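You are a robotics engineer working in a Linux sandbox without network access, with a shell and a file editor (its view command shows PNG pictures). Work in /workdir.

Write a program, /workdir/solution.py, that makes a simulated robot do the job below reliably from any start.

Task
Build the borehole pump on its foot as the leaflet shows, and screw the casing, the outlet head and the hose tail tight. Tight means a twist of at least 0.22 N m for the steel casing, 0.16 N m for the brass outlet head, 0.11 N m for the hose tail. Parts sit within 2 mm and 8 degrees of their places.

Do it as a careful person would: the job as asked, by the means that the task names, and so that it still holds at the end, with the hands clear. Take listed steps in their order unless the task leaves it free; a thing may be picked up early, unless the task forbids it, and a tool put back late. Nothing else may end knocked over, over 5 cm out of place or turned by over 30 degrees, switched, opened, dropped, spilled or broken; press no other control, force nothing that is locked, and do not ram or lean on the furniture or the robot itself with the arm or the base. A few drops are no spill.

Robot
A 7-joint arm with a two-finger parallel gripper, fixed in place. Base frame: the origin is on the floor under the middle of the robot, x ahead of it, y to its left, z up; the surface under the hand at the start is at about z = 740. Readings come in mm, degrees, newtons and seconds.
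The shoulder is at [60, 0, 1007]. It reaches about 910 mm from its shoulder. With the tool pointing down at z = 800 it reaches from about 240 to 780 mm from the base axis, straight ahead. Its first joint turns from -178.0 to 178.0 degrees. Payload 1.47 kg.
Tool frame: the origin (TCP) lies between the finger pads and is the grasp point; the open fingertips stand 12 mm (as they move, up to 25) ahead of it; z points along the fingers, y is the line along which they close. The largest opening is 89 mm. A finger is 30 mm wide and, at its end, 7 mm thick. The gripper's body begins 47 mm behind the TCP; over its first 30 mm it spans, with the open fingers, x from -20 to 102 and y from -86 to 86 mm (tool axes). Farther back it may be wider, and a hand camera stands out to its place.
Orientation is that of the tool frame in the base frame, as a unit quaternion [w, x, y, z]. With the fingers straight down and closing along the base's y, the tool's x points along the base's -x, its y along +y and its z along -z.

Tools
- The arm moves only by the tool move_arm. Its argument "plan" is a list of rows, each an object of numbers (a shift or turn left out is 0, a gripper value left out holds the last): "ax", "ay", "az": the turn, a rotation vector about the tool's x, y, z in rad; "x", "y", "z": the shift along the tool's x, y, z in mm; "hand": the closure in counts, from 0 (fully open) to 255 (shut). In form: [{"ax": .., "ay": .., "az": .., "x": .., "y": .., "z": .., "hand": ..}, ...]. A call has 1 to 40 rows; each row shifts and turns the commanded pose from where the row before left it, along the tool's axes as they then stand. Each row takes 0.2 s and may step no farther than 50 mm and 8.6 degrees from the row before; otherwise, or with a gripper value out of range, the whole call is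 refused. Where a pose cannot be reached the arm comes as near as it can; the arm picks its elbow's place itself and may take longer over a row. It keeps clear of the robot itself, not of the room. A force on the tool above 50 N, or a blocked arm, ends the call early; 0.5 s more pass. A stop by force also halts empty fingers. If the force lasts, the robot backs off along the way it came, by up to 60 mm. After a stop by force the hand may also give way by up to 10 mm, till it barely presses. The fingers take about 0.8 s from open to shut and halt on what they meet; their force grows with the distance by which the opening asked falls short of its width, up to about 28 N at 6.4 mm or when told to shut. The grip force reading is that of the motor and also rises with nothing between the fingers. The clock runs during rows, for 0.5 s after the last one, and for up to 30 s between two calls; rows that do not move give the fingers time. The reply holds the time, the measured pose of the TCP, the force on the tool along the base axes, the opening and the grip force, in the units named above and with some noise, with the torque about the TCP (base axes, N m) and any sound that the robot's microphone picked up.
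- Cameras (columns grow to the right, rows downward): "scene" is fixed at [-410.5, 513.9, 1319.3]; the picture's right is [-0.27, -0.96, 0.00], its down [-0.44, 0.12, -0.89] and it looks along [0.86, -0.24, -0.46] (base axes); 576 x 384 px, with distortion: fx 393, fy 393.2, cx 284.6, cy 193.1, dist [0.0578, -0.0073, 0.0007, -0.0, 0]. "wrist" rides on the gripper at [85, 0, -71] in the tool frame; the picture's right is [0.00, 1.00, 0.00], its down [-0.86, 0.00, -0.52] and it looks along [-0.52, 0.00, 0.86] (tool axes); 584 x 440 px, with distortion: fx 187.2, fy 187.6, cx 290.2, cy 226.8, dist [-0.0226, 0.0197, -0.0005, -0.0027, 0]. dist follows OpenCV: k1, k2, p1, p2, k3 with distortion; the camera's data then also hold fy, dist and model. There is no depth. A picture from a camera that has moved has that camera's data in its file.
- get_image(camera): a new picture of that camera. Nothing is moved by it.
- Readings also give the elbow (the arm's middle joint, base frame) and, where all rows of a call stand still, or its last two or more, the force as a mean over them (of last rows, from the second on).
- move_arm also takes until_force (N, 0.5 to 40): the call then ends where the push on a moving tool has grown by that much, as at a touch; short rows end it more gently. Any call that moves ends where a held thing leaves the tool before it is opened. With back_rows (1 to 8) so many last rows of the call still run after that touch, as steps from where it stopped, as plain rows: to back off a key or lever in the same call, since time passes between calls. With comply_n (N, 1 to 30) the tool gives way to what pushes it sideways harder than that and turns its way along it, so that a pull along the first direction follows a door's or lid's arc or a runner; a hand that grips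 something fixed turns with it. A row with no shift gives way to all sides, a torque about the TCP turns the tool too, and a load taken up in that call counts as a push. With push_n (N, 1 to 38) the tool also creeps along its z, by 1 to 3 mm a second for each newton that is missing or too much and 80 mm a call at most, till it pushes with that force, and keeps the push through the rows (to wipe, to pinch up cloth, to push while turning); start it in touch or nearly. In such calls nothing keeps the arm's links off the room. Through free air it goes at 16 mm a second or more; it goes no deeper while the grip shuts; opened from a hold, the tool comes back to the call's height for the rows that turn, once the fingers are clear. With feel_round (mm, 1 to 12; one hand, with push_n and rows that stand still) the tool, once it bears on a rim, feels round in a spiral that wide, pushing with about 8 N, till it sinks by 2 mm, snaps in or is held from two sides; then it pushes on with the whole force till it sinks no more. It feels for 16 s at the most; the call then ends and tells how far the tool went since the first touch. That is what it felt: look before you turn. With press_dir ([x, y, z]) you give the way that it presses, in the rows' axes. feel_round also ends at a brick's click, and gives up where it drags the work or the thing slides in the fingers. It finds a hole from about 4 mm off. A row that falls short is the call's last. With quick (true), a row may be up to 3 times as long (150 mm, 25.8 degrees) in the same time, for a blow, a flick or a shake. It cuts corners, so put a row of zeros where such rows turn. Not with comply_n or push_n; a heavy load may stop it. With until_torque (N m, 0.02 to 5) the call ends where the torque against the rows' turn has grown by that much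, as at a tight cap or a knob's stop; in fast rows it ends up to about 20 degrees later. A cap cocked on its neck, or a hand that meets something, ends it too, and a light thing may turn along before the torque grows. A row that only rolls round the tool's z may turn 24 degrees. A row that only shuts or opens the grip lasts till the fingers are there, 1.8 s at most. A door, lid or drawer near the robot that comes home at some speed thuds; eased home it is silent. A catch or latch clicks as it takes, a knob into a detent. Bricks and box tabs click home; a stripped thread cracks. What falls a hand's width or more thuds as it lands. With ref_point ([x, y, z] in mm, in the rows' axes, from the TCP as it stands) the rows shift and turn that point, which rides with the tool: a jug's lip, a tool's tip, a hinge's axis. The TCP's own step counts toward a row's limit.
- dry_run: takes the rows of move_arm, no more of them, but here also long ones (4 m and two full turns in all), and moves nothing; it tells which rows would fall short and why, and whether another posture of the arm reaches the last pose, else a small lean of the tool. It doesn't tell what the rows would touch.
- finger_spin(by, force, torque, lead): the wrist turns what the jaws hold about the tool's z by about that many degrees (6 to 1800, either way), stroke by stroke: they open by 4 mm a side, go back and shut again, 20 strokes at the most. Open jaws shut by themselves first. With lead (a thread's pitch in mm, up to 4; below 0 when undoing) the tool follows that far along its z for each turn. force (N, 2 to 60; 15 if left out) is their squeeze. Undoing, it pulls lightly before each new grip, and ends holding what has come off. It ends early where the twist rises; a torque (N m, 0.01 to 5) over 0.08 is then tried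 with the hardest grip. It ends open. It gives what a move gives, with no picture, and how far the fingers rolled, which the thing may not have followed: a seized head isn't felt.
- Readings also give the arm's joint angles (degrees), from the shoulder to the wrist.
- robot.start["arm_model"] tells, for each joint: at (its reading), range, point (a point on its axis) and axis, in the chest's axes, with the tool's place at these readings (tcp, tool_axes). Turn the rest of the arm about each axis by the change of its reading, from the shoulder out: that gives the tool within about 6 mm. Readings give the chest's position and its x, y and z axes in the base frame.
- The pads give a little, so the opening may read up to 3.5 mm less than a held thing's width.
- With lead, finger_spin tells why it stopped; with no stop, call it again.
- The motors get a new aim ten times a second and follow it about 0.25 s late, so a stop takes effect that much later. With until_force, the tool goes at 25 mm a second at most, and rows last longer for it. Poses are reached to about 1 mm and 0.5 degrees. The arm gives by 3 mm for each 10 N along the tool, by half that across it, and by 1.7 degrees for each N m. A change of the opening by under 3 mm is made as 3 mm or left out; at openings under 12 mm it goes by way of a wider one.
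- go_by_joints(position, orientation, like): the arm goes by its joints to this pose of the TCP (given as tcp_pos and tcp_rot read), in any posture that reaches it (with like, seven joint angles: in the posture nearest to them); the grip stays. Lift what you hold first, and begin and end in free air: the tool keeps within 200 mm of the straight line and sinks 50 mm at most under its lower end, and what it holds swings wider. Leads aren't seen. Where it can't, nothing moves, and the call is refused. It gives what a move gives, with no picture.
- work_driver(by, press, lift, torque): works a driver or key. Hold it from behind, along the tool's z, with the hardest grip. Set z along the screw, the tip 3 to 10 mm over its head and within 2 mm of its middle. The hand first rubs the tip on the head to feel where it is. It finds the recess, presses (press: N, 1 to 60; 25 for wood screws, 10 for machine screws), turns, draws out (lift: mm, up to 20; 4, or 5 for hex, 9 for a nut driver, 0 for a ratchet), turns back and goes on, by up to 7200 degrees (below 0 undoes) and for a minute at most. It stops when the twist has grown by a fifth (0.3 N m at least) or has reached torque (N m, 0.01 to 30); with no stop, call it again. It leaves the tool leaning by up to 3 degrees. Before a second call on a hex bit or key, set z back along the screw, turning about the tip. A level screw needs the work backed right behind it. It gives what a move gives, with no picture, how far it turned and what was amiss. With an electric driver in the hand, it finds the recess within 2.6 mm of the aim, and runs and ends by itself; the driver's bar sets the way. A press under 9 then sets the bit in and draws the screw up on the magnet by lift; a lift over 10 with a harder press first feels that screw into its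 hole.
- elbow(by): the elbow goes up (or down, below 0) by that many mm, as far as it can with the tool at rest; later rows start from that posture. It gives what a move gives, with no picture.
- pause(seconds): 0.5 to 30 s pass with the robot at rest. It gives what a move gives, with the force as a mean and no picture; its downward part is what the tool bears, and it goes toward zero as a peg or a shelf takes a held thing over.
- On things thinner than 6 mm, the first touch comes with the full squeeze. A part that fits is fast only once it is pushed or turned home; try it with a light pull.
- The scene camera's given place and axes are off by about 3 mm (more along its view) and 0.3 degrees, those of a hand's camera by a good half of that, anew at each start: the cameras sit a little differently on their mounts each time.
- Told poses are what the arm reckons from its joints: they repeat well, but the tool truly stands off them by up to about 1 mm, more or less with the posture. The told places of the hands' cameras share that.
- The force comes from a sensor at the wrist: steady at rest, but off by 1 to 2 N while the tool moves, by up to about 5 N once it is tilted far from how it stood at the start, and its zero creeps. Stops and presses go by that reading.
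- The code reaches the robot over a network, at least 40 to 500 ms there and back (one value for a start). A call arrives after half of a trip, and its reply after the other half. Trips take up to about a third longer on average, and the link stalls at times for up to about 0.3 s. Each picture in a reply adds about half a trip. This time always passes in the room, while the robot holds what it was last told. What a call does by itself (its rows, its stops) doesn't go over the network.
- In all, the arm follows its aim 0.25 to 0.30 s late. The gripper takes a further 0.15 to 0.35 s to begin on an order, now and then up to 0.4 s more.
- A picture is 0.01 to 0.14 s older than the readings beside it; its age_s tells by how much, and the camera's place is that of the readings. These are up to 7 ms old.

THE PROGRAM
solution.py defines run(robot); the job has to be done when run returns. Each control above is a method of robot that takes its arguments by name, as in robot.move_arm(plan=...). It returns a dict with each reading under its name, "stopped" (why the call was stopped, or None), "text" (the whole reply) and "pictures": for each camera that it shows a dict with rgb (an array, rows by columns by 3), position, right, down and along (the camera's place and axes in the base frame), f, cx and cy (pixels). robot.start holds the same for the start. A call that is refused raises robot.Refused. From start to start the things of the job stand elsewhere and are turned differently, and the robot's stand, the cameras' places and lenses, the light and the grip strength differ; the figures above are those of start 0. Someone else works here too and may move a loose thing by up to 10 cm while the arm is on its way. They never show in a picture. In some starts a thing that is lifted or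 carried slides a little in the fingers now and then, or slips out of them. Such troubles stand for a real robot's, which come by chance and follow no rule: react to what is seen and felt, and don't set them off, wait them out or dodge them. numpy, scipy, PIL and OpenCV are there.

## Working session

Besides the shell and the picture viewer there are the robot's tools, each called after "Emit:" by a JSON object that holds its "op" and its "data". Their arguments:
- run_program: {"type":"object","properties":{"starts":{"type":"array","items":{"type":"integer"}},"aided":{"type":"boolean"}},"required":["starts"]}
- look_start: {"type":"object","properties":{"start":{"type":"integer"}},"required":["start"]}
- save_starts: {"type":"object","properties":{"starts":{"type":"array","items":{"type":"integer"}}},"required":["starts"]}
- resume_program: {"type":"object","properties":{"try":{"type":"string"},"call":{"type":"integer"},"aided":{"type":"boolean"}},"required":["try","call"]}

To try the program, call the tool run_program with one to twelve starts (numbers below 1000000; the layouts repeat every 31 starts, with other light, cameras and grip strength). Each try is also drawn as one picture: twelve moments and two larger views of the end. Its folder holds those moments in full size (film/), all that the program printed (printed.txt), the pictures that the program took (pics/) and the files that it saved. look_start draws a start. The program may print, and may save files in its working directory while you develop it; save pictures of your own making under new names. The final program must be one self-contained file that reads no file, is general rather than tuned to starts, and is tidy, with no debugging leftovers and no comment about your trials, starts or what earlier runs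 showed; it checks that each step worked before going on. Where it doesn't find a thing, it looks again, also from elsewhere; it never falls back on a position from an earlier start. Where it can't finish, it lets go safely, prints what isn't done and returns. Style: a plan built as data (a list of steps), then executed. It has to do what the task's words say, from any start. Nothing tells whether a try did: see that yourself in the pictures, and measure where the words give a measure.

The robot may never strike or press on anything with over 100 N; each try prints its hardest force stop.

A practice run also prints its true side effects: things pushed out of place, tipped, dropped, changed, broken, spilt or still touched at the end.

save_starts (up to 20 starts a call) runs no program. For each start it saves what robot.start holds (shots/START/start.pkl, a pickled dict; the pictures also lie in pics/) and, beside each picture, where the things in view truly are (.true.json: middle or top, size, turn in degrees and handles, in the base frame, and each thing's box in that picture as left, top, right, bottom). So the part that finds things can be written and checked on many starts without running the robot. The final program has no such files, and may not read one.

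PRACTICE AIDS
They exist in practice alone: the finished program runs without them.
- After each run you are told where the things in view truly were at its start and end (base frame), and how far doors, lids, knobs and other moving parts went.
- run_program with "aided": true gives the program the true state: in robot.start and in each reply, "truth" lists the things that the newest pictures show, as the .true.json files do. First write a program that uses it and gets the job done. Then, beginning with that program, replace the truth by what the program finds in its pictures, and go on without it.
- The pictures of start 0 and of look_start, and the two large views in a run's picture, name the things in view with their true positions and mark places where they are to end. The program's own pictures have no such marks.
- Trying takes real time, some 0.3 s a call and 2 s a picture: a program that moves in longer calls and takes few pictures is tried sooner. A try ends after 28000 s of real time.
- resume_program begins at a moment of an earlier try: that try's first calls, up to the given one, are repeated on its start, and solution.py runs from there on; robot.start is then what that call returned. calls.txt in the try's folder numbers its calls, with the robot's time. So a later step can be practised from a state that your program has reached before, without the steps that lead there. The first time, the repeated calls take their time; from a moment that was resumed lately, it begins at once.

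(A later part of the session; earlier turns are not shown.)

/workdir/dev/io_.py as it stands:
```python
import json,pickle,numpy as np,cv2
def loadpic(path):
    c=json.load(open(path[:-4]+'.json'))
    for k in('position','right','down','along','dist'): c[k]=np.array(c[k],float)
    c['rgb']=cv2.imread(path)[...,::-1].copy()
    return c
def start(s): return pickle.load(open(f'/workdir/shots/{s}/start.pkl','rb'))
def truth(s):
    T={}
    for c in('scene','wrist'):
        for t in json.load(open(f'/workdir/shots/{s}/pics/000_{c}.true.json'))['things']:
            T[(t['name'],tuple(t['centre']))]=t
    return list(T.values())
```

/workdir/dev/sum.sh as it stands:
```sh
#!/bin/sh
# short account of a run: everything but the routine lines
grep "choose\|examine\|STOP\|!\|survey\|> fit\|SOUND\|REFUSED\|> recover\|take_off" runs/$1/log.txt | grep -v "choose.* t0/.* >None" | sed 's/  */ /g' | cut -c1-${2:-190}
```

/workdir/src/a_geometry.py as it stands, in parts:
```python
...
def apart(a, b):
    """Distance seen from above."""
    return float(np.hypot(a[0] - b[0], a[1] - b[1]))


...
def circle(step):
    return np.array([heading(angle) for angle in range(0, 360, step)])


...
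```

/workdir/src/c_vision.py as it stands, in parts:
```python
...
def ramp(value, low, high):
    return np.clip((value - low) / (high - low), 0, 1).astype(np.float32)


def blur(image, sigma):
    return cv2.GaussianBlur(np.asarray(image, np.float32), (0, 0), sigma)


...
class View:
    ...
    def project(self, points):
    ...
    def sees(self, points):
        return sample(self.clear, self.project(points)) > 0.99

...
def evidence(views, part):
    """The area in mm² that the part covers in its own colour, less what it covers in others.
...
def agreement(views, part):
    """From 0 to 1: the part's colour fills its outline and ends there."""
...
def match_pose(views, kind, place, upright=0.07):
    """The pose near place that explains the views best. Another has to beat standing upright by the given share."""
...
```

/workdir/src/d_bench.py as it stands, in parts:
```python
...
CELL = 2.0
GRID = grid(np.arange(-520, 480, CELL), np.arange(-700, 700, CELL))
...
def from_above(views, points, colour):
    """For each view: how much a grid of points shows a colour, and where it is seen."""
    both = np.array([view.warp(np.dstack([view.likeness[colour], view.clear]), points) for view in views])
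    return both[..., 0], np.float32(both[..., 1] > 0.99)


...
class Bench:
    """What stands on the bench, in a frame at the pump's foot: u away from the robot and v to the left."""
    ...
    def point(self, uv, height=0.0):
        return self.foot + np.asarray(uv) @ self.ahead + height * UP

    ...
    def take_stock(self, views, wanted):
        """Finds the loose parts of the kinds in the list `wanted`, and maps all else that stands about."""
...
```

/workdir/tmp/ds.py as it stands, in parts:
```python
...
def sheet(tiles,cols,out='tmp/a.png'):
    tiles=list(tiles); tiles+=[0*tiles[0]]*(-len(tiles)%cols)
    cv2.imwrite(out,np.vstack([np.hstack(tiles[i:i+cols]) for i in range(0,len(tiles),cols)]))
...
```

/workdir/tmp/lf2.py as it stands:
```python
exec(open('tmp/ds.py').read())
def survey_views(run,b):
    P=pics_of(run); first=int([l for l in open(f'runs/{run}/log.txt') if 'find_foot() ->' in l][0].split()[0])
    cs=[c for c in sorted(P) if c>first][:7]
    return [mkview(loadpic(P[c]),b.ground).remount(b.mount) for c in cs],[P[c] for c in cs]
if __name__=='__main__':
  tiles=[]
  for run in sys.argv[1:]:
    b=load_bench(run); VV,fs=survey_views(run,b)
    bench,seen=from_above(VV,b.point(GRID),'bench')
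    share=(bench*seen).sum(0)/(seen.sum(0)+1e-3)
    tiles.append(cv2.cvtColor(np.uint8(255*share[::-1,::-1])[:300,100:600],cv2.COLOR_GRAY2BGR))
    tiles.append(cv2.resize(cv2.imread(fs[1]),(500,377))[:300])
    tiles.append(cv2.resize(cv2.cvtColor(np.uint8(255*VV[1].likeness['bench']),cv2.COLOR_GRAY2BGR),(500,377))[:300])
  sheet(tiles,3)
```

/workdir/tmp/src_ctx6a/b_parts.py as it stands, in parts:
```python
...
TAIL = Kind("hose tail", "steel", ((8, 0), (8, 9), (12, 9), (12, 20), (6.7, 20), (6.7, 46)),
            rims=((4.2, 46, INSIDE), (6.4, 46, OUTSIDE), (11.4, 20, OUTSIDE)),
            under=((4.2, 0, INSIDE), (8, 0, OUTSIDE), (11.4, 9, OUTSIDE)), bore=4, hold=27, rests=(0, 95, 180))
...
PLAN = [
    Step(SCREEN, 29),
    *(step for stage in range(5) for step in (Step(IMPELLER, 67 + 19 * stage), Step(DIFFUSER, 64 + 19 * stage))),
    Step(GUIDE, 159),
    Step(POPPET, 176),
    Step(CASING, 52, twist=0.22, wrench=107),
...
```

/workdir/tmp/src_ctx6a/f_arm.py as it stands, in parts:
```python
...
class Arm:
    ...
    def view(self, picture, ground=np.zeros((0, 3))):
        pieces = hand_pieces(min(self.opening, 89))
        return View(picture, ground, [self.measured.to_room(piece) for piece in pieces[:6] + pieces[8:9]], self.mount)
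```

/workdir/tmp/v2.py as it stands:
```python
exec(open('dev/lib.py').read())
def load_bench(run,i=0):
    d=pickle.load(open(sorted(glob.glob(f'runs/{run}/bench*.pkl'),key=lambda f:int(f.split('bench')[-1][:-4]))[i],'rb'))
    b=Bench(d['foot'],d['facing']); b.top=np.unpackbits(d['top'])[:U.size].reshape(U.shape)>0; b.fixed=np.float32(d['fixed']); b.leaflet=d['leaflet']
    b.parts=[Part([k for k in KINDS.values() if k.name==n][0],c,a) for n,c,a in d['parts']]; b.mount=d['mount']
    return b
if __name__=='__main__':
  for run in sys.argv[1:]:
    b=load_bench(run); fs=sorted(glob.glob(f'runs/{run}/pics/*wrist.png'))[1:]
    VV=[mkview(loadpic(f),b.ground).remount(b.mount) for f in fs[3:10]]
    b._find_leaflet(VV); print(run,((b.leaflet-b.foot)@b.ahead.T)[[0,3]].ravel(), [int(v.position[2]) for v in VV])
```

Emit:
{"op": "run_program", "data": {"starts": [151,153,154,161,162,171], "aided": true}}

```text
start 151: the program ran to its end; ended at 1238 s after 547 calls; force stops 0; side effects: none; picture: runs/039_start151/film.png
truly, at the start (base frame, mm): blue intake screen middle [592.0, 218.0, 751.0], turned -45.0 degrees; cream impeller middle [499.0, 419.0, 746.0], turned -23.0 degrees; black diffuser middle [588.0, -211.0, 751.0], turned 39.0 degrees; cream impeller middle [394.0, 345.0, 746.0], turned 33.0 degrees; black diffuser middle [470.0, -190.0, 751.0], turned 7.0 degrees; cream impeller middle [431.0, 213.0, 746.0], turned 87.0 degrees; black diffuser middle [736.0, -160.0, 751.0], turned 91.0 degrees; cream impeller middle [479.0, 112.0, 746.0], turned -171.0 degrees; black diffuser middle [649.0, -13.0, 751.0], turned -115.0 degrees; cream impeller middle [695.0, 328.0, 746.0], turned -123.0 degrees; black diffuser middle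 [645.0, -87.0, 751.0], turned -95.0 degrees; green shaft guide middle [561.0, -45.0, 755.0], turned -67.0 degrees; red poppet middle [689.0, 66.0, 755.0], turned 20.0 degrees; steel casing middle [755.0, -231.0, 812.0], turned -99.0 degrees; brass outlet head middle [455.0, -32.0, 758.0], turned 18.0 degrees; hose tail middle [376.0, 109.0, 763.0], turned -29.0 degrees
truly, at the end (base frame, mm): blue intake screen middle [570.0, 90.0, 779.0], turned -106.0 degrees; steel casing middle [570.0, 90.0, 864.0], turned -78.0 degrees; brass outlet head middle [570.0, 90.0, 948.0], turned 30.0 degrees; hose tail middle [570.0, 90.0, 980.0], turned -30.0 degrees; leaflet middle [834.0, 90.0, 873.0], turned -90.0 degrees; small drilled block middle [610.0, 335.0, 751.0], turned -90.0 degrees
leaflet [831.  99.]
Trouble fitting the hose tail: the hand cannot get at the hose tail
The pump is built, and its three threads are tight.
calls 547 real 971 s

start 153: the program ran to its end; ended at 1050 s after 410 calls; force stops 0; side effects: none; picture: runs/039_start153/film.png
truly, at the start (base frame, mm): blue intake screen middle [717.0, -208.0, 751.0], turned 142.0 degrees; cream impeller middle [743.0, 17.0, 746.0], turned -110.0 degrees; black diffuser middle [470.0, -81.0, 751.0], turned 3.0 degrees; cream impeller middle [511.0, 101.0, 746.0], turned -41.0 degrees; black diffuser middle [484.0, -286.0, 751.0], turned 57.0 degrees; cream impeller middle [508.0, 29.0, 746.0], turned -67.0 degrees; black diffuser middle [593.0, -355.0, 751.0], turned -57.0 degrees; cream impeller middle [714.0, -56.0, 746.0], turned 108.0 degrees; black diffuser middle [494.0, -164.0, 751.0], turned -24.0 degrees; cream impeller middle [740.0, -125.0, 746.0], turned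 -176.0 degrees; black diffuser middle [630.0, 26.0, 751.0], turned 122.0 degrees; green shaft guide middle [625.0, -269.0, 755.0], turned 130.0 degrees; red poppet middle [804.0, 139.0, 755.0], turned 102.0 degrees; steel casing middle [495.0, -382.0, 812.0], turned -42.0 degrees; brass outlet head middle [702.0, -362.0, 758.0], turned -69.0 degrees; hose tail middle [578.0, 207.0, 763.0], turned 8.0 degrees
truly, at the end (base frame, mm): blue intake screen middle [620.0, -110.0, 779.0], turned 148.0 degrees; steel casing middle [620.0, -110.0, 864.0], turned -3.0 degrees; brass outlet head middle [620.0, -110.0, 948.0], turned -62.0 degrees; hose tail middle [620.0, -110.0, 980.0], turned -30.0 degrees; leaflet middle [884.0, -167.0, 873.0], turned -90.0 degrees; small drilled block middle [660.0, 135.0, 751.0], turned -90.0 degrees
leaflet [ 881. -169.]
The pump is built, and its three threads are tight.
calls 410 real 904 s

start 154: the program ran to its end; ended at 1216 s after 420 calls; force stops 0; side effects: none; picture: runs/039_start154/film.png
truly, at the start (base frame, mm): blue intake screen middle [689.0, 249.0, 751.0], turned -42.0 degrees; cream impeller middle [408.0, 215.0, 746.0], turned 142.0 degrees; black diffuser middle [516.0, 68.0, 751.0], turned -29.0 degrees; cream impeller middle [469.0, 162.0, 746.0], turned 140.0 degrees; black diffuser middle [692.0, 72.0, 751.0], turned -54.0 degrees; cream impeller middle [305.0, 236.0, 746.0], turned -17.0 degrees; black diffuser middle [805.0, 81.0, 751.0], turned -103.0 degrees; cream impeller middle [512.0, 642.0, 746.0], turned -30.0 degrees; black diffuser middle [718.0, 170.0, 751.0], turned 149.0 degrees; cream impeller middle [427.0, 99.0, 746.0], turned 75.0 degrees; black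 diffuser middle [617.0, -39.0, 751.0], turned 163.0 degrees; green shaft guide middle [571.0, 360.0, 755.0], turned 74.0 degrees; red poppet middle [327.0, 378.0, 755.0], turned -102.0 degrees; steel casing middle [865.0, 193.0, 812.0], turned 167.0 degrees; brass outlet head middle [608.0, 145.0, 758.0], turned 39.0 degrees; hose tail middle [475.0, 287.0, 763.0], turned 106.0 degrees
truly, at the end (base frame, mm): blue intake screen middle [551.0, 255.0, 779.0], turned -46.0 degrees; steel casing middle [552.0, 255.0, 864.0], turned 174.0 degrees; brass outlet head middle [552.0, 255.0, 948.0], turned 60.0 degrees; hose tail middle [552.0, 255.0, 980.0], turned 107.0 degrees; leaflet middle [702.0, 458.0, 873.0], turned -46.0 degrees; small drilled block middle [407.0, 456.0, 751.0], turned -45.0 degrees
leaflet [703. 460.]
The pump is built, and its three threads are tight.
calls 420 real 1020 s

start 161: the program ran to its end; ended at 1240 s after 438 calls; force stops 0; side effects: none; picture: runs/039_start161/film.png
truly, at the start (base frame, mm): blue intake screen middle [616.0, 421.0, 751.0], turned 35.0 degrees; cream impeller middle [351.0, 405.0, 746.0], turned 86.0 degrees; black diffuser middle [731.0, 11.0, 751.0], turned -18.0 degrees; cream impeller middle [449.0, 603.0, 746.0], turned 59.0 degrees; black diffuser middle [585.0, 71.0, 751.0], turned -28.0 degrees; cream impeller middle [286.0, 363.0, 746.0], turned 14.0 degrees; black diffuser middle [668.0, 147.0, 751.0], turned -154.0 degrees; cream impeller middle [531.0, 591.0, 746.0], turned 28.0 degrees; black diffuser middle [580.0, 202.0, 751.0], turned -96.0 degrees; cream impeller middle [494.0, 148.0, 746.0], turned -114.0 degrees; black diffuser middle [424.0, 236.0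, 751.0], turned 144.0 degrees; green shaft guide middle [762.0, 236.0, 755.0], turned -90.0 degrees; red poppet middle [485.0, 280.0, 755.0], turned -125.0 degrees; steel casing middle [690.0, 324.0, 812.0], turned -74.0 degrees; brass outlet head middle [828.0, 130.0, 758.0], turned -139.0 degrees; hose tail middle [547.0, 393.0, 763.0], turned -129.0 degrees
truly, at the end (base frame, mm): blue intake screen middle [587.0, 290.0, 779.0], turned 27.0 degrees; steel casing middle [587.0, 290.0, 864.0], turned -96.0 degrees; brass outlet head middle [587.0, 290.0, 948.0], turned -100.0 degrees; hose tail middle [587.0, 290.0, 980.0], turned -133.0 degrees; leaflet middle [773.0, 476.0, 873.0], turned -45.0 degrees; small drilled block middle [442.0, 491.0, 751.0], turned -45.0 degrees
leaflet [777. 476.]
The pump is built, and its three threads are tight.
calls 438 real 1197 s

start 162: the program ran to its end; ended at 1158 s after 506 calls; force stops 0; side effects: none; picture: runs/039_start162/film.png
truly, at the start (base frame, mm): blue intake screen middle [378.0, 269.0, 751.0], turned 48.0 degrees; cream impeller middle [255.0, 409.0, 746.0], turned -179.0 degrees; black diffuser middle [491.0, 113.0, 751.0], turned -30.0 degrees; cream impeller middle [150.0, 444.0, 746.0], turned -123.0 degrees; black diffuser middle [781.0, 152.0, 751.0], turned -139.0 degrees; cream impeller middle [187.0, 500.0, 746.0], turned 70.0 degrees; black diffuser middle [530.0, 209.0, 751.0], turned -39.0 degrees; cream impeller middle [325.0, 442.0, 746.0], turned -50.0 degrees; black diffuser middle [528.0, 413.0, 751.0], turned -25.0 degrees; cream impeller middle [393.0, 725.0, 746.0], turned 4.0 degrees; black diffuser middle [659.0, 150.0, 751.0], turned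 -91.0 degrees; green shaft guide middle [567.0, 326.0, 755.0], turned 30.0 degrees; red poppet middle [337.0, 346.0, 755.0], turned 39.0 degrees; steel casing middle [580.0, 57.0, 812.0], turned 60.0 degrees; brass outlet head middle [627.0, 238.0, 758.0], turned -55.0 degrees; hose tail middle [404.0, 464.0, 763.0], turned 118.0 degrees
truly, at the end (base frame, mm): blue intake screen middle [445.0, 361.0, 779.0], turned 51.0 degrees; steel casing middle [445.0, 361.0, 864.0], turned 102.0 degrees; brass outlet head middle [445.0, 361.0, 948.0], turned -27.0 degrees; hose tail middle [445.0, 361.0, 980.0], turned 116.0 degrees; leaflet middle [620.0, 537.0, 873.0], turned -45.0 degrees; small drilled block middle [301.0, 562.0, 751.0], turned -45.0 degrees
leaflet [617. 537.]
Trouble fitting the impeller: the fingers did not close on the impeller
The pump is built, and its three threads are tight.
calls 506 real 981 s

start 171: the program ran to its end; ended at 1202 s after 465 calls; force stops 0; side effects: none; picture: runs/039_start171/film.png
truly, at the start (base frame, mm): blue intake screen middle [499.0, 374.0, 751.0], turned 55.0 degrees; cream impeller middle [593.0, 264.0, 746.0], turned -135.0 degrees; black diffuser middle [312.0, 365.0, 751.0], turned 107.0 degrees; cream impeller middle [433.0, 612.0, 746.0], turned 171.0 degrees; black diffuser middle [475.0, 80.0, 751.0], turned -89.0 degrees; cream impeller middle [241.0, 259.0, 746.0], turned -9.0 degrees; black diffuser middle [575.0, 32.0, 751.0], turned -99.0 degrees; cream impeller middle [398.0, 321.0, 746.0], turned 130.0 degrees; black diffuser middle [320.0, 223.0, 751.0], turned 2.0 degrees; cream impeller middle [545.0, 154.0, 746.0], turned 118.0 degrees; black diffuser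 middle [641.0, -54.0, 751.0], turned 38.0 degrees; green shaft guide middle [862.0, 220.0, 755.0], turned 158.0 degrees; red poppet middle [220.0, 461.0, 755.0], turned -79.0 degrees; steel casing middle [780.0, 58.0, 812.0], turned -13.0 degrees; brass outlet head middle [693.0, 115.0, 758.0], turned -99.0 degrees; hose tail middle [179.0, 370.0, 763.0], turned 18.0 degrees
truly, at the end (base frame, mm): blue intake screen middle [481.0, 254.0, 779.0], turned 55.0 degrees; steel casing middle [481.0, 255.0, 864.0], turned 5.0 degrees; brass outlet head middle [481.0, 255.0, 948.0], turned -71.0 degrees; hose tail middle [481.0, 255.0, 980.0], turned -27.0 degrees; leaflet middle [676.0, 425.0, 873.0], turned -43.0 degrees; small drilled block middle [336.0, 456.0, 751.0], turned -45.0 degrees
leaflet [672. 427.]
The pump is built, and its three threads are tight.
calls 465 real 1121 s
```

```bash
cd /workdir && dev/sum.sh 039_start151 170 | tail -42; for s in 153 154 161 162 171; do echo == $s; dev/sum.sh 039_start$s 150 | grep -v "> fit\|choose"; done
```

```text
56 examine(poppet[688. 67.2 755. ] t0/0) -> poppet[687. 66.4 754.9] t0/0 [('d poppet', [689.0, 66.0, 755.0], 20.0, 0)]
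71 examine(tail[ 759.2 -131. 751.7] t95/10) -> tail[ 765.8 -229.1 751.7] t95/38 []
71 survey() -> None 16 parts (tail[ 765.8 -229.1 751.7] t95/38)
76 > fit (intake screen@29)
96 > fit (impeller@67)
113 > fit (diffuser@64)
134 > fit (impeller@86)
153 > fit (diffuser@83)
172 > fit (impeller@105)
189 > fit (diffuser@102)
206 > fit (impeller@124)
223 > fit (diffuser@121)
240 > fit (impeller@143)
240 choose(impeller) -> impeller[693.8 330.2 745.5] t0/0 P[693.8 330.2 766.5] y158 l0.0 r130 >0.0 
270 examine(impeller[505. 236.4 745. ] t0/0) -> impeller[504.8 235.7 745.5] t0/0 [('impeller', [506.0, 236.0, 746.0], -177.0, 0)]
287 > fit (diffuser@140)
287 choose(diffuser) -> casing[ 754.3 -228.2 812. ] t0/0 P[ 753.6 -224.7 867.3] y-78 l15.0 r-65 >15.0 
316 examine(casing[486.8 342.4 811.8] t0/92) -> casing[488. 342.7 812. ] t0/0 [('l casing', [487.0, 342.0, 812.0], -57.0, 0)]
333 > fit (shaft guide@159)
350 > fit (poppet@176)
367 > fit (casing@52)
391 STOP finger_spin the twist at the wrist rose to the torque asked for
393 STOP move_arm stopped in row 4: the torque grew by the amount asked; the commanded pose is now the measured one
400 > fit (outlet head@190.5)
429 STOP finger_spin the twist at the wrist rose to the torque asked for
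431 STOP move_arm stopped in row 3: the torque grew by the amount asked; the commanded pose is now the measured one
438 > fit (hose tail@217)
438 choose(hose tail) -> tail[ 765.8 -229.1 751.7] t95/38 P[ 757. -235.9 770.3] y38 l15.0 r61 >15.0 
462 examine(tail[ 765.8 -229.1 751.7] t95/38) -> tail[ 756.2 -122.5 751.7] t95/-9 []
462 ! choose: Trouble('the hand cannot get at the hose tail')
462 ! fit: Trouble('the hand cannot get at the hose tail')
462 > fit (hose tail@217)
462 > recover (hose tail@217)
511 examine(tail[366.6 114.3 751.7] t95/141) -> tail[375.3 109.2 763. ] t0/0 [('ose tail', [376.0, 109.0, 763.0], -29.0, 0)]
511 survey() -> None 1 parts ()
536 STOP finger_spin the twist at the wrist rose to the torque asked for
538 STOP move_arm stopped in row 3: the torque grew by the amount asked; the commanded pose is now the measured one
== 153
56 examine(poppet[801.3 137.4 755. ] t0/0) -> poppet[802. 139.5 754.9] t0/0 [('d poppet', [804.0, 139.0, 755.0], 102.0, 0)]
74 examine(tail[577.4 204.5 763. ] t0/0) -> tail[576.6 206.6 763. ] t0/0 [('ose tail', [578.0, 207.0, 763.0], 8.0, 0)]
74 survey() -> None 16 parts ()
331 STOP finger_spin the twist at the wrist rose to the torque asked for
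333 STOP move_arm stopped in row 4: the torque grew by the amount asked; the commanded pose is now the measured one
364 STOP finger_spin the twist at the wrist rose to the torque asked for
366 STOP move_arm stopped in row 3: the torque grew by the amount asked; the commanded pose is now the measured one
399 STOP finger_spin the twist at the wrist rose to the torque asked for
401 STOP move_arm stopped in row 3: the torque grew by the amount asked; the commanded pose is now the measured one
== 154
55 examine(poppet[327.6 378.3 755. ] t0/0) -> poppet[325.4 378.9 755. ] t0/0 [('d poppet', [327.0, 378.0, 755.0], -102.0, 0)]
73 examine(tail[473.7 288.6 763. ] t0/0) -> tail[475. 287.5 763. ] t0/0 [('ose tail', [475.0, 287.0, 763.0], 106.0, 0)]
73 survey() -> None 16 parts ()
343 STOP finger_spin the twist at the wrist rose to the torque asked for
345 STOP move_arm stopped in row 4: the torque grew by the amount asked; the commanded pose is now the measured one
376 STOP finger_spin the twist at the wrist rose to the torque asked for
378 STOP move_arm stopped in row 3: the torque grew by the amount asked; the commanded pose is now the measured one
409 STOP finger_spin the twist at the wrist rose to the torque asked for
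411 STOP move_arm stopped in row 3: the torque grew by the amount asked; the commanded pose is now the measured one
== 161
55 examine(poppet[486.5 279.8 755. ] t0/0) -> poppet[484.8 280.4 755. ] t0/0 [('d poppet', [485.0, 280.0, 755.0], -125.0, 0)]
73 examine(tail[548.7 393.1 763. ] t0/0) -> tail[548.6 392.7 763. ] t0/0 [('ose tail', [547.0, 393.0, 763.0], -129.0, 0)]
73 survey() -> None 16 parts ()
264 examine(impeller[648.3 143.7 745. ] t0/95) -> impeller[649.7 143.5 745.4] t0/0 [('impeller', [649.0, 144.0, 746.0], 51.0, 0)]
362 STOP finger_spin the twist at the wrist rose to the torque asked for
364 STOP move_arm stopped in row 4: the torque grew by the amount asked; the commanded pose is now the measured one
394 STOP finger_spin the twist at the wrist rose to the torque asked for
396 STOP move_arm stopped in row 3: the torque grew by the amount asked; the commanded pose is now the measured one
427 STOP finger_spin the twist at the wrist rose to the torque asked for
429 STOP move_arm stopped in row 3: the torque grew by the amount asked; the commanded pose is now the measured one
== 162
54 examine(poppet[338.2 345.6 755. ] t0/0) -> poppet[336.7 346.1 754.9] t0/0 [('d poppet', [337.0, 346.0, 755.0], 39.0, 0)]
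73 examine(tail[404.3 463.8 763. ] t0/0) -> tail[405.2 463.6 763. ] t0/0 [('ose tail', [404.0, 464.0, 763.0], 118.0, 0)]
73 survey() -> None 16 parts ()
177 ! close_on: Trouble('the fingers did not close on the impeller')
177 ! fit: Trouble('the fingers did not close on the impeller')
177 > recover (impeller@105)
227 examine(poppet[337.7 345.8 755. ] t0/0) -> poppet[336.8 346.3 754.9] t0/0 [('d poppet', [337.0, 346.0, 755.0], 39.0, 0)]
245 examine(tail[403.1 463.7 763. ] t0/0) -> tail[405.1 463.6 763. ] t0/0 [('ose tail', [404.0, 464.0, 763.0], 118.0, 0)]
245 survey() -> None 11 parts ()
418 STOP finger_spin the twist at the wrist rose to the torque asked for
420 STOP move_arm stopped in row 3: the torque grew by the amount asked; the commanded pose is now the measured one
454 STOP finger_spin the twist at the wrist rose to the torque asked for
456 STOP move_arm stopped in row 3: the torque grew by the amount asked; the commanded pose is now the measured one
495 STOP finger_spin the twist at the wrist rose to the torque asked for
497 STOP move_arm stopped in row 3: the torque grew by the amount asked; the commanded pose is now the measured one
== 171
55 examine(poppet[218.5 458.1 755. ] t0/0) -> poppet[219.2 460.6 754.9] t0/0 [('d poppet', [220.0, 461.0, 755.0], -79.0, 0)]
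73 examine(tail[180.4 366.4 763. ] t0/0) -> tail[178.8 368.5 763. ] t0/0 [('ose tail', [179.0, 370.0, 763.0], 18.0, 0)]
73 survey() -> None 16 parts ()
316 examine(casing[ 674.4 -121.5 811.7] t0/-112) -> casing[ 674.7 -122.2 812. ] t0/0 [('l casing', [675.0, -122.0, 812.0], -44.0, 0)]
387 STOP finger_spin the twist at the wrist rose to the torque asked for
389 STOP move_arm stopped in row 3: the torque grew by the amount asked; the commanded pose is now the measured one
421 STOP finger_spin the twist at the wrist rose to the torque asked for
423 STOP move_arm stopped in row 3: the torque grew by the amount asked; the commanded pose is now the measured one
454 STOP finger_spin the twist at the wrist rose to the torque asked for
456 STOP move_arm stopped in row 3: the torque grew by the amount asked; the commanded pose is now the measured one
```

View /workdir/runs/039_start151/film.png

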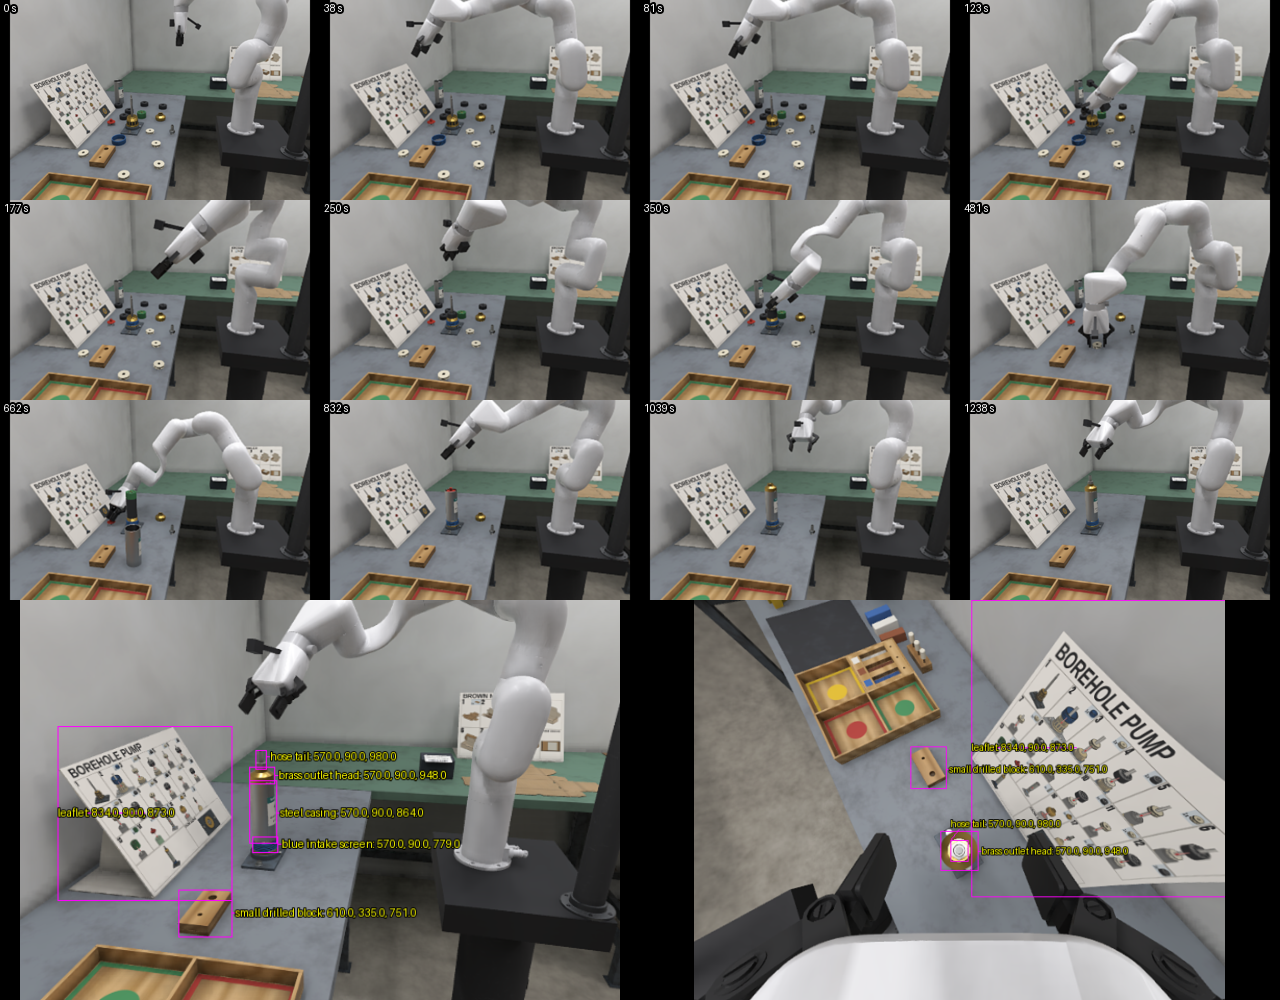

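```bash
cd /workdir && cat tmp/ds.py; cat tmp/lf4.py; cat dev/lib.py; ls runs/039_start151 | head -30; ls runs/039_start151/pics | head -40
```

```text
_n=__name__; __name__='x'; exec(open('tmp/v2.py').read()); __name__=_n
RUNS=['029_start3','030_start4','030_start12','030_start5']
def true_part(t):
    return Part(kind_of({'name':t[0]}),np.array(t[1],float),turn(t[3]*heading(t[2]))@UP)
def dataset(run):
    "bench at the last survey, its pictures (call, file, opening), and the true parts then"
    rows=[json.loads(l) for l in open(f'runs/{run}/truth.jsonl')]
    calls=[int(l.split()[0]) for l in open(f'runs/{run}/full.txt') if l.split()[1]=='get_image']
    fs=sorted(glob.glob(f'runs/{run}/pics/*wrist.png'))[1:]
    last=max(int(l.split()[0]) for l in open(f'runs/{run}/log.txt') if '> carry' in l)
    pics=[(c,f) for c,f in zip(calls,fs) if c>last]
    T=[]
    for c,_,things in rows[::-1]:
        if c>last:
            for t in things:
                k=kind_of({'name':t[0]})
                if k and not any(p.kind is k and np.linalg.norm(p.centre-t[1])<9 for p in T): T.append(true_part(t))
    return load_bench(run,-1),pics,T
def crop(c,v,p,size=110,half=None):
    x,y=v.project(p.centre); h=(half or max(p.kind.radius,p.kind.height/2)*1.35+4)*v.scale(p.centre)
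    M=np.array([[size/(2*h),0,size/2-x*size/(2*h)],[0,size/(2*h),size/2-y*size/(2*h)]])
    return cv2.warpAffine(np.ascontiguousarray(c['rgb'][...,::-1]),M,(size,size),flags=cv2.INTER_CUBIC)
def sheet(tiles,cols,out='tmp/a.png'):
    tiles=list(tiles); tiles+=[0*tiles[0]]*(-len(tiles)%cols)
    cv2.imwrite(out,np.vstack([np.hstack(tiles[i:i+cols]) for i in range(0,len(tiles),cols)]))
sys.path.insert(0,'dev')
def pics_of(run):
    calls=[int(l.split()[0]) for l in open(f'runs/{run}/full.txt') if l.split()[1]=='get_image']
    fs=sorted(glob.glob(f'runs/{run}/pics/*.png'),key=lambda f:int(f.split('/')[-1].split('_')[0]))
    return dict(zip(calls[::-1],fs[::-1]))
def draw(c,v,p,size=200,im=None):
    im=crop(c if im is None else {'rgb':np.uint8(255*np.dstack([im]*3))},v,p,size); x,y=v.project(p.centre); h=(max(p.kind.radius,p.kind.height/2)*1.35+4)*v.scale(p.centre)
    for q in v.project(p.rings(p.kind.outline,CIRCLE)).reshape(-1,2): cv2.circle(im,tuple(np.int32((q-(x,y))*size/(2*h)+size/2)),1,(0,0,255),-1)
    return im
_m=__name__; __name__='x'; exec(open('tmp/lf2.py').read()); __name__=_m
for d in sorted(glob.glob('runs/03[678]*')):
    run=d[5:]; b=load_bench(run); VV,fs=survey_views(run,b); old=((b.leaflet[[0,3]]-b.foot)@b.ahead.T).round().ravel()
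    t=time.time(); b._find_leaflet(VV); e=b.leaflet[[0,3]]; mid=e.mean(0); way=bearing(e[1]-e[0])-90
    print(run,old[[0,1,3]],'new',((e-b.foot)@b.ahead.T).round().ravel(),'middle',(mid+98*heading(way))[:2].round(),'%.0f'%(way-90),'%.1fs'%(time.time()-t))
import glob, json, pickle, time, sys
for _f in sorted(glob.glob('/workdir/src/*.py')): exec(compile(open(_f).read(), _f, 'exec'))
exec(open('/workdir/dev/io_.py').read())
np.set_printoptions(precision=1, suppress=True, linewidth=200)
KINDS = {'screen': SCREEN, 'impeller': IMPELLER, 'diffuser': DIFFUSER, 'guide': GUIDE, 'poppet': POPPET, 'casing': CASING, 'head': HEAD, 'tail': TAIL}
def kind_of(t): return ([k for n, k in KINDS.items() if n in t['name']] + [None])[0]
def tool_of(c):
    "tool origin and axes from a wrist picture"
    y = c['right']; z = .857 * c['along'] - .515 * c['down']; z /= np.linalg.norm(z); x = np.cross(y, z); R = np.stack([x, y, z], 1)
    return c['position'] - R @ CAMERA, R
def mkview(c, ground, w=88.8):
    p, R = tool_of(c)
    return View(c, ground, [p + q @ R.T for q in hand_pieces(w)[:6] + hand_pieces(w)[8:9]])
bench511.pkl
bench71.pkl
calls.txt
film
film.png
full.txt
log.txt
pics
printed.txt
solution.py
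truth.jsonl
000_scene.json
000_scene.png
000_wrist.json
000_wrist.png
006_wrist.json
006_wrist.png
010_wrist.json
010_wrist.png
017_wrist.json
017_wrist.png
024_wrist.json
024_wrist.png
027_wrist.json
027_wrist.png
031_wrist.json
031_wrist.png
036_wrist.json
036_wrist.png
040_wrist.json
040_wrist.png
043_wrist.json
043_wrist.png
047_wrist.json
047_wrist.png
053_wrist.json
053_wrist.png
058_wrist.json
058_wrist.png
064_wrist.json
064_wrist.png
069_wrist.json
069_wrist.png
074_wrist.json
074_wrist.png
078_wrist.json
078_wrist.png
084_wrist.json
084_wrist.png
088_wrist.json
088_wrist.png
```

```bash
cd /workdir && cat tmp/v2.py | head -40; cat tmp/lf2.py | head -30; cat > tmp/t1.py <<'E'
_m=__name__; __name__='x'; exec(open('tmp/lf2.py').read()); __name__=_m
run='039_start151'; b=load_bench(run); VV,fs=survey_views(run,b); print(fs)
ims=[]
for v,f in zip(VV,fs):
    im=cv2.imread(f)
    for p,c in (((759.2,-131,751.7),(0,0,255)),((376,109,763),(0,255,0))):
        cv2.circle(im,tuple(np.int32(v.project(np.array(p)))),14,c,1)
    cv2.polylines(im,[np.int32(v.project(np.linspace(b.leaflet[i],b.leaflet[j],12))) for i,j in ((0,1),(1,2),(0,2),(0,3),(3,4),(4,5),(3,5))],False,(255,0,255),1)
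    ims.append(im)
sheet(ims[:6],3)
E
python tmp/t1.py
```

```text
exec(open('dev/lib.py').read())
def load_bench(run,i=0):
    d=pickle.load(open(sorted(glob.glob(f'runs/{run}/bench*.pkl'),key=lambda f:int(f.split('bench')[-1][:-4]))[i],'rb'))
    b=Bench(d['foot'],d['facing']); b.top=np.unpackbits(d['top'])[:U.size].reshape(U.shape)>0; b.fixed=np.float32(d['fixed']); b.leaflet=d['leaflet']
    b.parts=[Part([k for k in KINDS.values() if k.name==n][0],c,a) for n,c,a in d['parts']]; b.mount=d['mount']
    return b
if __name__=='__main__':
  for run in sys.argv[1:]:
    b=load_bench(run); fs=sorted(glob.glob(f'runs/{run}/pics/*wrist.png'))[1:]
    VV=[mkview(loadpic(f),b.ground).remount(b.mount) for f in fs[3:10]]
    b._find_leaflet(VV); print(run,((b.leaflet-b.foot)@b.ahead.T)[[0,3]].ravel(), [int(v.position[2]) for v in VV])
exec(open('tmp/ds.py').read())
def survey_views(run,b):
    P=pics_of(run); first=int([l for l in open(f'runs/{run}/log.txt') if 'find_foot() ->' in l][0].split()[0])
    cs=[c for c in sorted(P) if c>first][:7]
    return [mkview(loadpic(P[c]),b.ground).remount(b.mount) for c in cs],[P[c] for c in cs]
if __name__=='__main__':
  tiles=[]
  for run in sys.argv[1:]:
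    b=load_bench(run); VV,fs=survey_views(run,b)
    bench,seen=from_above(VV,b.point(GRID),'bench')
    share=(bench*seen).sum(0)/(seen.sum(0)+1e-3)
    tiles.append(cv2.cvtColor(np.uint8(255*share[::-1,::-1])[:300,100:600],cv2.COLOR_GRAY2BGR))
    tiles.append(cv2.resize(cv2.imread(fs[1]),(500,377))[:300])
    tiles.append(cv2.resize(cv2.cvtColor(np.uint8(255*VV[1].likeness['bench']),cv2.COLOR_GRAY2BGR),(500,377))[:300])
  sheet(tiles,3)
['runs/039_start151/pics/024_wrist.png', 'runs/039_start151/pics/027_wrist.png', 'runs/039_start151/pics/031_wrist.png', 'runs/039_start151/pics/036_wrist.png', 'runs/039_start151/pics/040_wrist.png', 'runs/039_start151/pics/043_wrist.png', 'runs/039_start151/pics/047_wrist.png']
```

View /workdir/tmp/a.png

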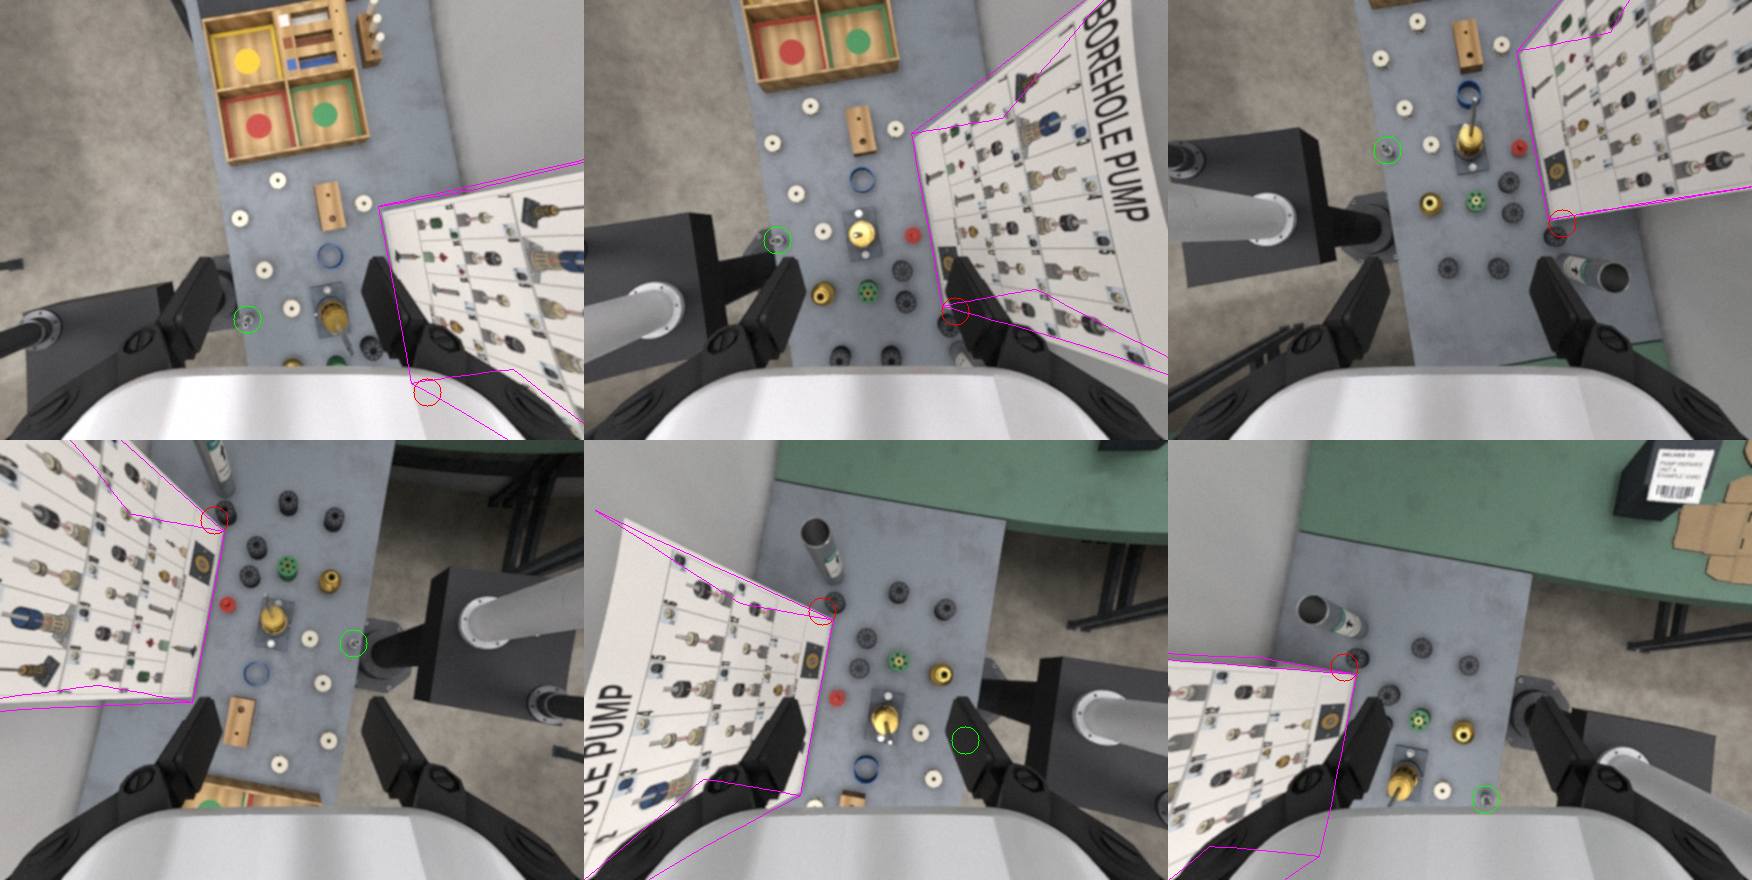

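```bash
cd /workdir && cat > tmp/t2.py <<'E'
_m=__name__; __name__='x'; exec(open('tmp/lf2.py').read()); __name__=_m
def true_start(run):
    T={}
    for l in list(open(f'runs/{run}/truth.jsonl'))[:10]:
        for t in json.loads(l)[2]:
            if 'tail' in t[0] or 'leaflet' in t[0]: T.setdefault(t[0][-4:],t)
    return T
def cands(self, views, kind, within, truth):
    points = self.point(GRID[::2, ::2], min(kind.height / 2, kind.radius))
    (colour, seen), (bench, _) = from_above(views, points, kind.colour), from_above(views, points, "bench")
    def mean(images, size):
        box = (round(kind.radius * size / (4 * CELL)) * 2 + 1,) * 2
        return cv2.blur((images * seen).sum(axis=0), box) / (cv2.blur(seen.sum(axis=0), box) + 0.3)
    spots = (mean(colour, 1.8) - mean(colour, 4.5)) * ramp(mean(bench, 4.5), 0.1, 0.4) * within[::2, ::2]
    out=[]
    for _ in range(4):
        peak = np.unravel_index(spots.argmax(), spots.shape); s=spots[peak]
        nearest = sorted(views, key=lambda view: (not view.sees(points[peak][None])[0], apart(view.position, points[peak])))[:4]
        part = match_pose(nearest, kind, points[peak])
        for centre in (points[peak], part.centre):
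            spots[np.linalg.norm((points - centre)[..., :2], axis=2) < kind.radius + 8] = 0
        out.append('%s s%.2f a%.2f e%4.0f n%.1f'%('T' if apart(part.centre,truth)<20 else '-',s,agreement(nearest,part),evidence(nearest,part),seen[:,peak[0],peak[1]].sum()))
    return out
_f=Bench._find
def find(self,views,kind,within):
    if kind is TAIL: print(run[4:].ljust(9),' | '.join(cands(self,views,kind,within,T['tail'][1])),flush=True); return iter(())
    return _f(self,views,kind,within)
Bench._find=find
for run in sys.argv[1:]:
    run=run.split('/')[-1]; b=load_bench(run); VV,fs=survey_views(run,b); b.leaflet=None; T=true_start(run)
    b.take_stock(VV,[s.kind for s in PLAN])
E
ls -d runs/03[6789]* | wc -l
(python tmp/t2.py runs/039* runs/038* > tmp/o1.txt &  python tmp/t2.py runs/036* runs/037* > tmp/o2.txt; wait); cat tmp/o1.txt tmp/o2.txt
```

```text
36
start151  T s0.41 a0.34 e4098 n5.0 | - s0.34 a0.41 e1402 n3.0 | - s0.32 a0.30 e1253 n0.0 | - s0.30 a0.30 e 935 n1.0
start153  T s0.52 a0.76 e4812 n4.0 | - s0.48 a0.62 e1132 n1.0 | - s0.35 a0.41 e1526 n0.0 | - s0.32 a0.63 e1137 n0.0
start154  T s0.59 a0.79 e3429 n5.0 | T s0.34 a0.79 e3430 n0.0 | - s0.33 a0.39 e1442 n0.0 | - s0.31 a0.40 e1452 n0.0
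start161  T s0.59 a0.84 e3765 n5.0 | - s0.46 a0.61 e 604 n1.0 | - s0.35 a0.25 e1077 n0.0 | - s0.33 a0.45 e1161 n0.0
start162  T s0.60 a0.86 e3739 n4.0 | - s0.44 a0.73 e 928 n1.0 | - s0.35 a0.30 e1695 n0.0 | - s0.30 a0.23 e1418 n0.0
start171  T s0.54 a0.82 e4979 n4.0 | - s0.47 a0.42 e1001 n1.0 | - s0.43 a0.41 e 999 n1.0 | - s0.37 a0.48 e1551 n0.0
start124  T s0.57 a0.82 e3972 n5.0 | - s0.41 a0.34 e1251 n1.0 | - s0.30 a0.30 e1115 n0.0 | - s0.30 a0.37 e1285 n0.0
start129  T s0.59 a0.65 e4016 n6.0 | - s0.36 a0.44 e1857 n0.0 | - s0.31 a0.41 e1437 n0.0 | - s0.31 a0.49 e1043 n0.0
start132  T s0.59 a0.63 e4109 n5.0 | - s0.34 a0.41 e1739 n0.0 | - s0.31 a0.48 e1031 n0.0 | - s0.28 a0.06 e 830 n1.0
start135  T s0.58 a0.79 e3864 n5.0 | - s0.40 a0.57 e2074 n0.0 | - s0.39 a0.45 e1973 n0.0 | - s0.33 a0.48 e1095 n0.0
start136  T s0.54 a0.65 e4189 n5.0 | - s0.36 a0.46 e1320 n0.0 | - s0.32 a0.21 e 644 n1.0 | - s0.31 a0.36 e 924 n1.0
start138  T s0.57 a0.84 e3865 n5.0 | - s0.41 a0.52 e1566 n0.0 | - s0.40 a0.55 e 593 n1.0 | - s0.32 a0.48 e1152 n0.0
start140  T s0.50 a0.71 e5150 n4.0 | - s0.47 a0.59 e1072 n1.0 | - s0.40 a0.57 e1064 n1.0 | - s0.34 a0.61 e1061 n1.0
start143  T s0.56 a0.77 e5229 n4.0 | - s0.42 a0.62 e 944 n1.0 | - s0.39 a0.71 e 874 n1.0 | - s0.36 a0.38 e 881 n0.0
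start145  T s0.48 a0.81 e3884 n5.0 | - s0.34 a0.45 e2390 n0.0 | - s0.32 a0.38 e1153 n0.0 | - s0.31 a0.30 e1151 n0.0
start147  T s0.53 a0.75 e5273 n4.0 | - s0.39 a0.47 e1736 n0.0 | - s0.34 a0.41 e1084 n0.0 | - s0.32 a0.40 e 939 n1.0
start149  T s0.45 a0.61 e4924 n4.0 | - s0.33 a0.40 e1038 n0.0 | - s0.33 a0.49 e1285 n0.0 | - s0.27 a0.32 e1620 n0.0
start150  T s0.56 a0.79 e4046 n4.0 | - s0.39 a0.44 e1532 n0.0 | - s0.33 a0.41 e1493 n0.0 | - s0.32 a0.44 e1034 n0.0
start77   T s0.53 a0.80 e3509 n6.0 | - s0.47 a0.66 e 978 n1.0 | - s0.46 a0.66 e 980 n1.0 | - s0.38 a0.69 e1071 n0.0
start79   T s0.53 a0.81 e3592 n4.0 | - s0.30 a0.34 e 954 n0.0 | - s0.30 a0.38 e1868 n0.0 | - s0.25 a0.37 e1136 n0.0
start80   T s0.49 a0.72 e5438 n5.0 | T s0.37 a0.71 e5400 n5.0 | - s0.36 a0.42 e 524 n1.0 | - s0.34 a0.44 e2180 n0.0
start82   T s0.57 a0.72 e4783 n4.0 | - s0.41 a0.52 e 931 n1.0 | - s0.31 a0.35 e 995 n0.0 | - s0.28 a0.40 e1591 n0.0
start86   T s0.58 a0.77 e4039 n5.0 | - s0.34 a0.44 e1034 n0.0 | - s0.28 a0.35 e 940 n0.0 | - s0.28 a0.32 e1600 n0.0
start90   T s0.55 a0.80 e4368 n4.0 | - s0.33 a0.36 e 886 n1.0 | - s0.32 a0.43 e1032 n0.0 | - s0.29 a0.37 e1156 n1.0
start100  T s0.60 a0.82 e3772 n4.0 | - s0.43 a0.66 e 891 n1.0 | - s0.39 a0.32 e1449 n0.0 | - s0.36 a0.43 e1174 n0.0
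start102  T s0.54 a0.82 e3637 n5.0 | - s0.48 a0.59 e1649 n0.0 | - s0.44 a0.50 e 701 n1.0 | - s0.34 a0.40 e1201 n0.0
start103  T s0.50 a0.64 e4427 n4.0 | - s0.34 a0.34 e1466 n0.0 | - s0.33 a0.33 e1281 n0.0 | - s0.31 a0.41 e1721 n0.0
start106  - s0.39 a0.40 e1507 n1.0 | T s0.39 a0.64 e3366 n4.0 | - s0.33 a0.36 e1267 n0.0 | - s0.31 a0.43 e1322 n0.0
start111  T s0.48 a0.65 e5387 n5.0 | T s0.35 a0.66 e5383 n0.0 | - s0.35 a0.46 e2310 n0.0 | - s0.31 a0.22 e 569 n1.0
start113  T s0.54 a0.73 e4374 n4.0 | - s0.44 a0.49 e 999 n1.0 | - s0.36 a0.47 e1003 n1.0 | - s0.30 a0.34 e 937 n1.0
start115  T s0.58 a0.80 e3820 n5.0 | - s0.42 a0.77 e 687 n1.0 | - s0.39 a0.49 e1388 n2.0 | - s0.34 a0.42 e2220 n0.0
start94   T s0.49 a0.74 e4429 n4.0 | - s0.44 a0.46 e1020 n1.0 | - s0.40 a0.46 e1021 n1.0 | - s0.38 a0.47 e1023 n1.0
start95   T s0.59 a0.83 e3717 n6.0 | - s0.51 a0.61 e1027 n1.0 | - s0.44 a0.61 e1030 n0.0 | - s0.39 a0.50 e1657 n0.0
start96   T s0.50 a0.83 e5230 n4.0 | - s0.33 a0.38 e 965 n0.0 | - s0.32 a0.27 e1111 n0.0 | - s0.30 a0.20 e 961 n1.0
start97   T s0.42 a0.49 e4305 n4.0 | - s0.32 a0.41 e 979 n0.0 | - s0.28 a0.40 e1430 n0.0 | - s0.28 a0.41 e1047 n0.0
start99   T s0.57 a0.84 e3651 n5.0 | - s0.42 a0.62 e 645 n0.0 | - s0.31 a0.24 e1019 n0.0 | - s0.31 a0.38 e1118 n0.0
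```

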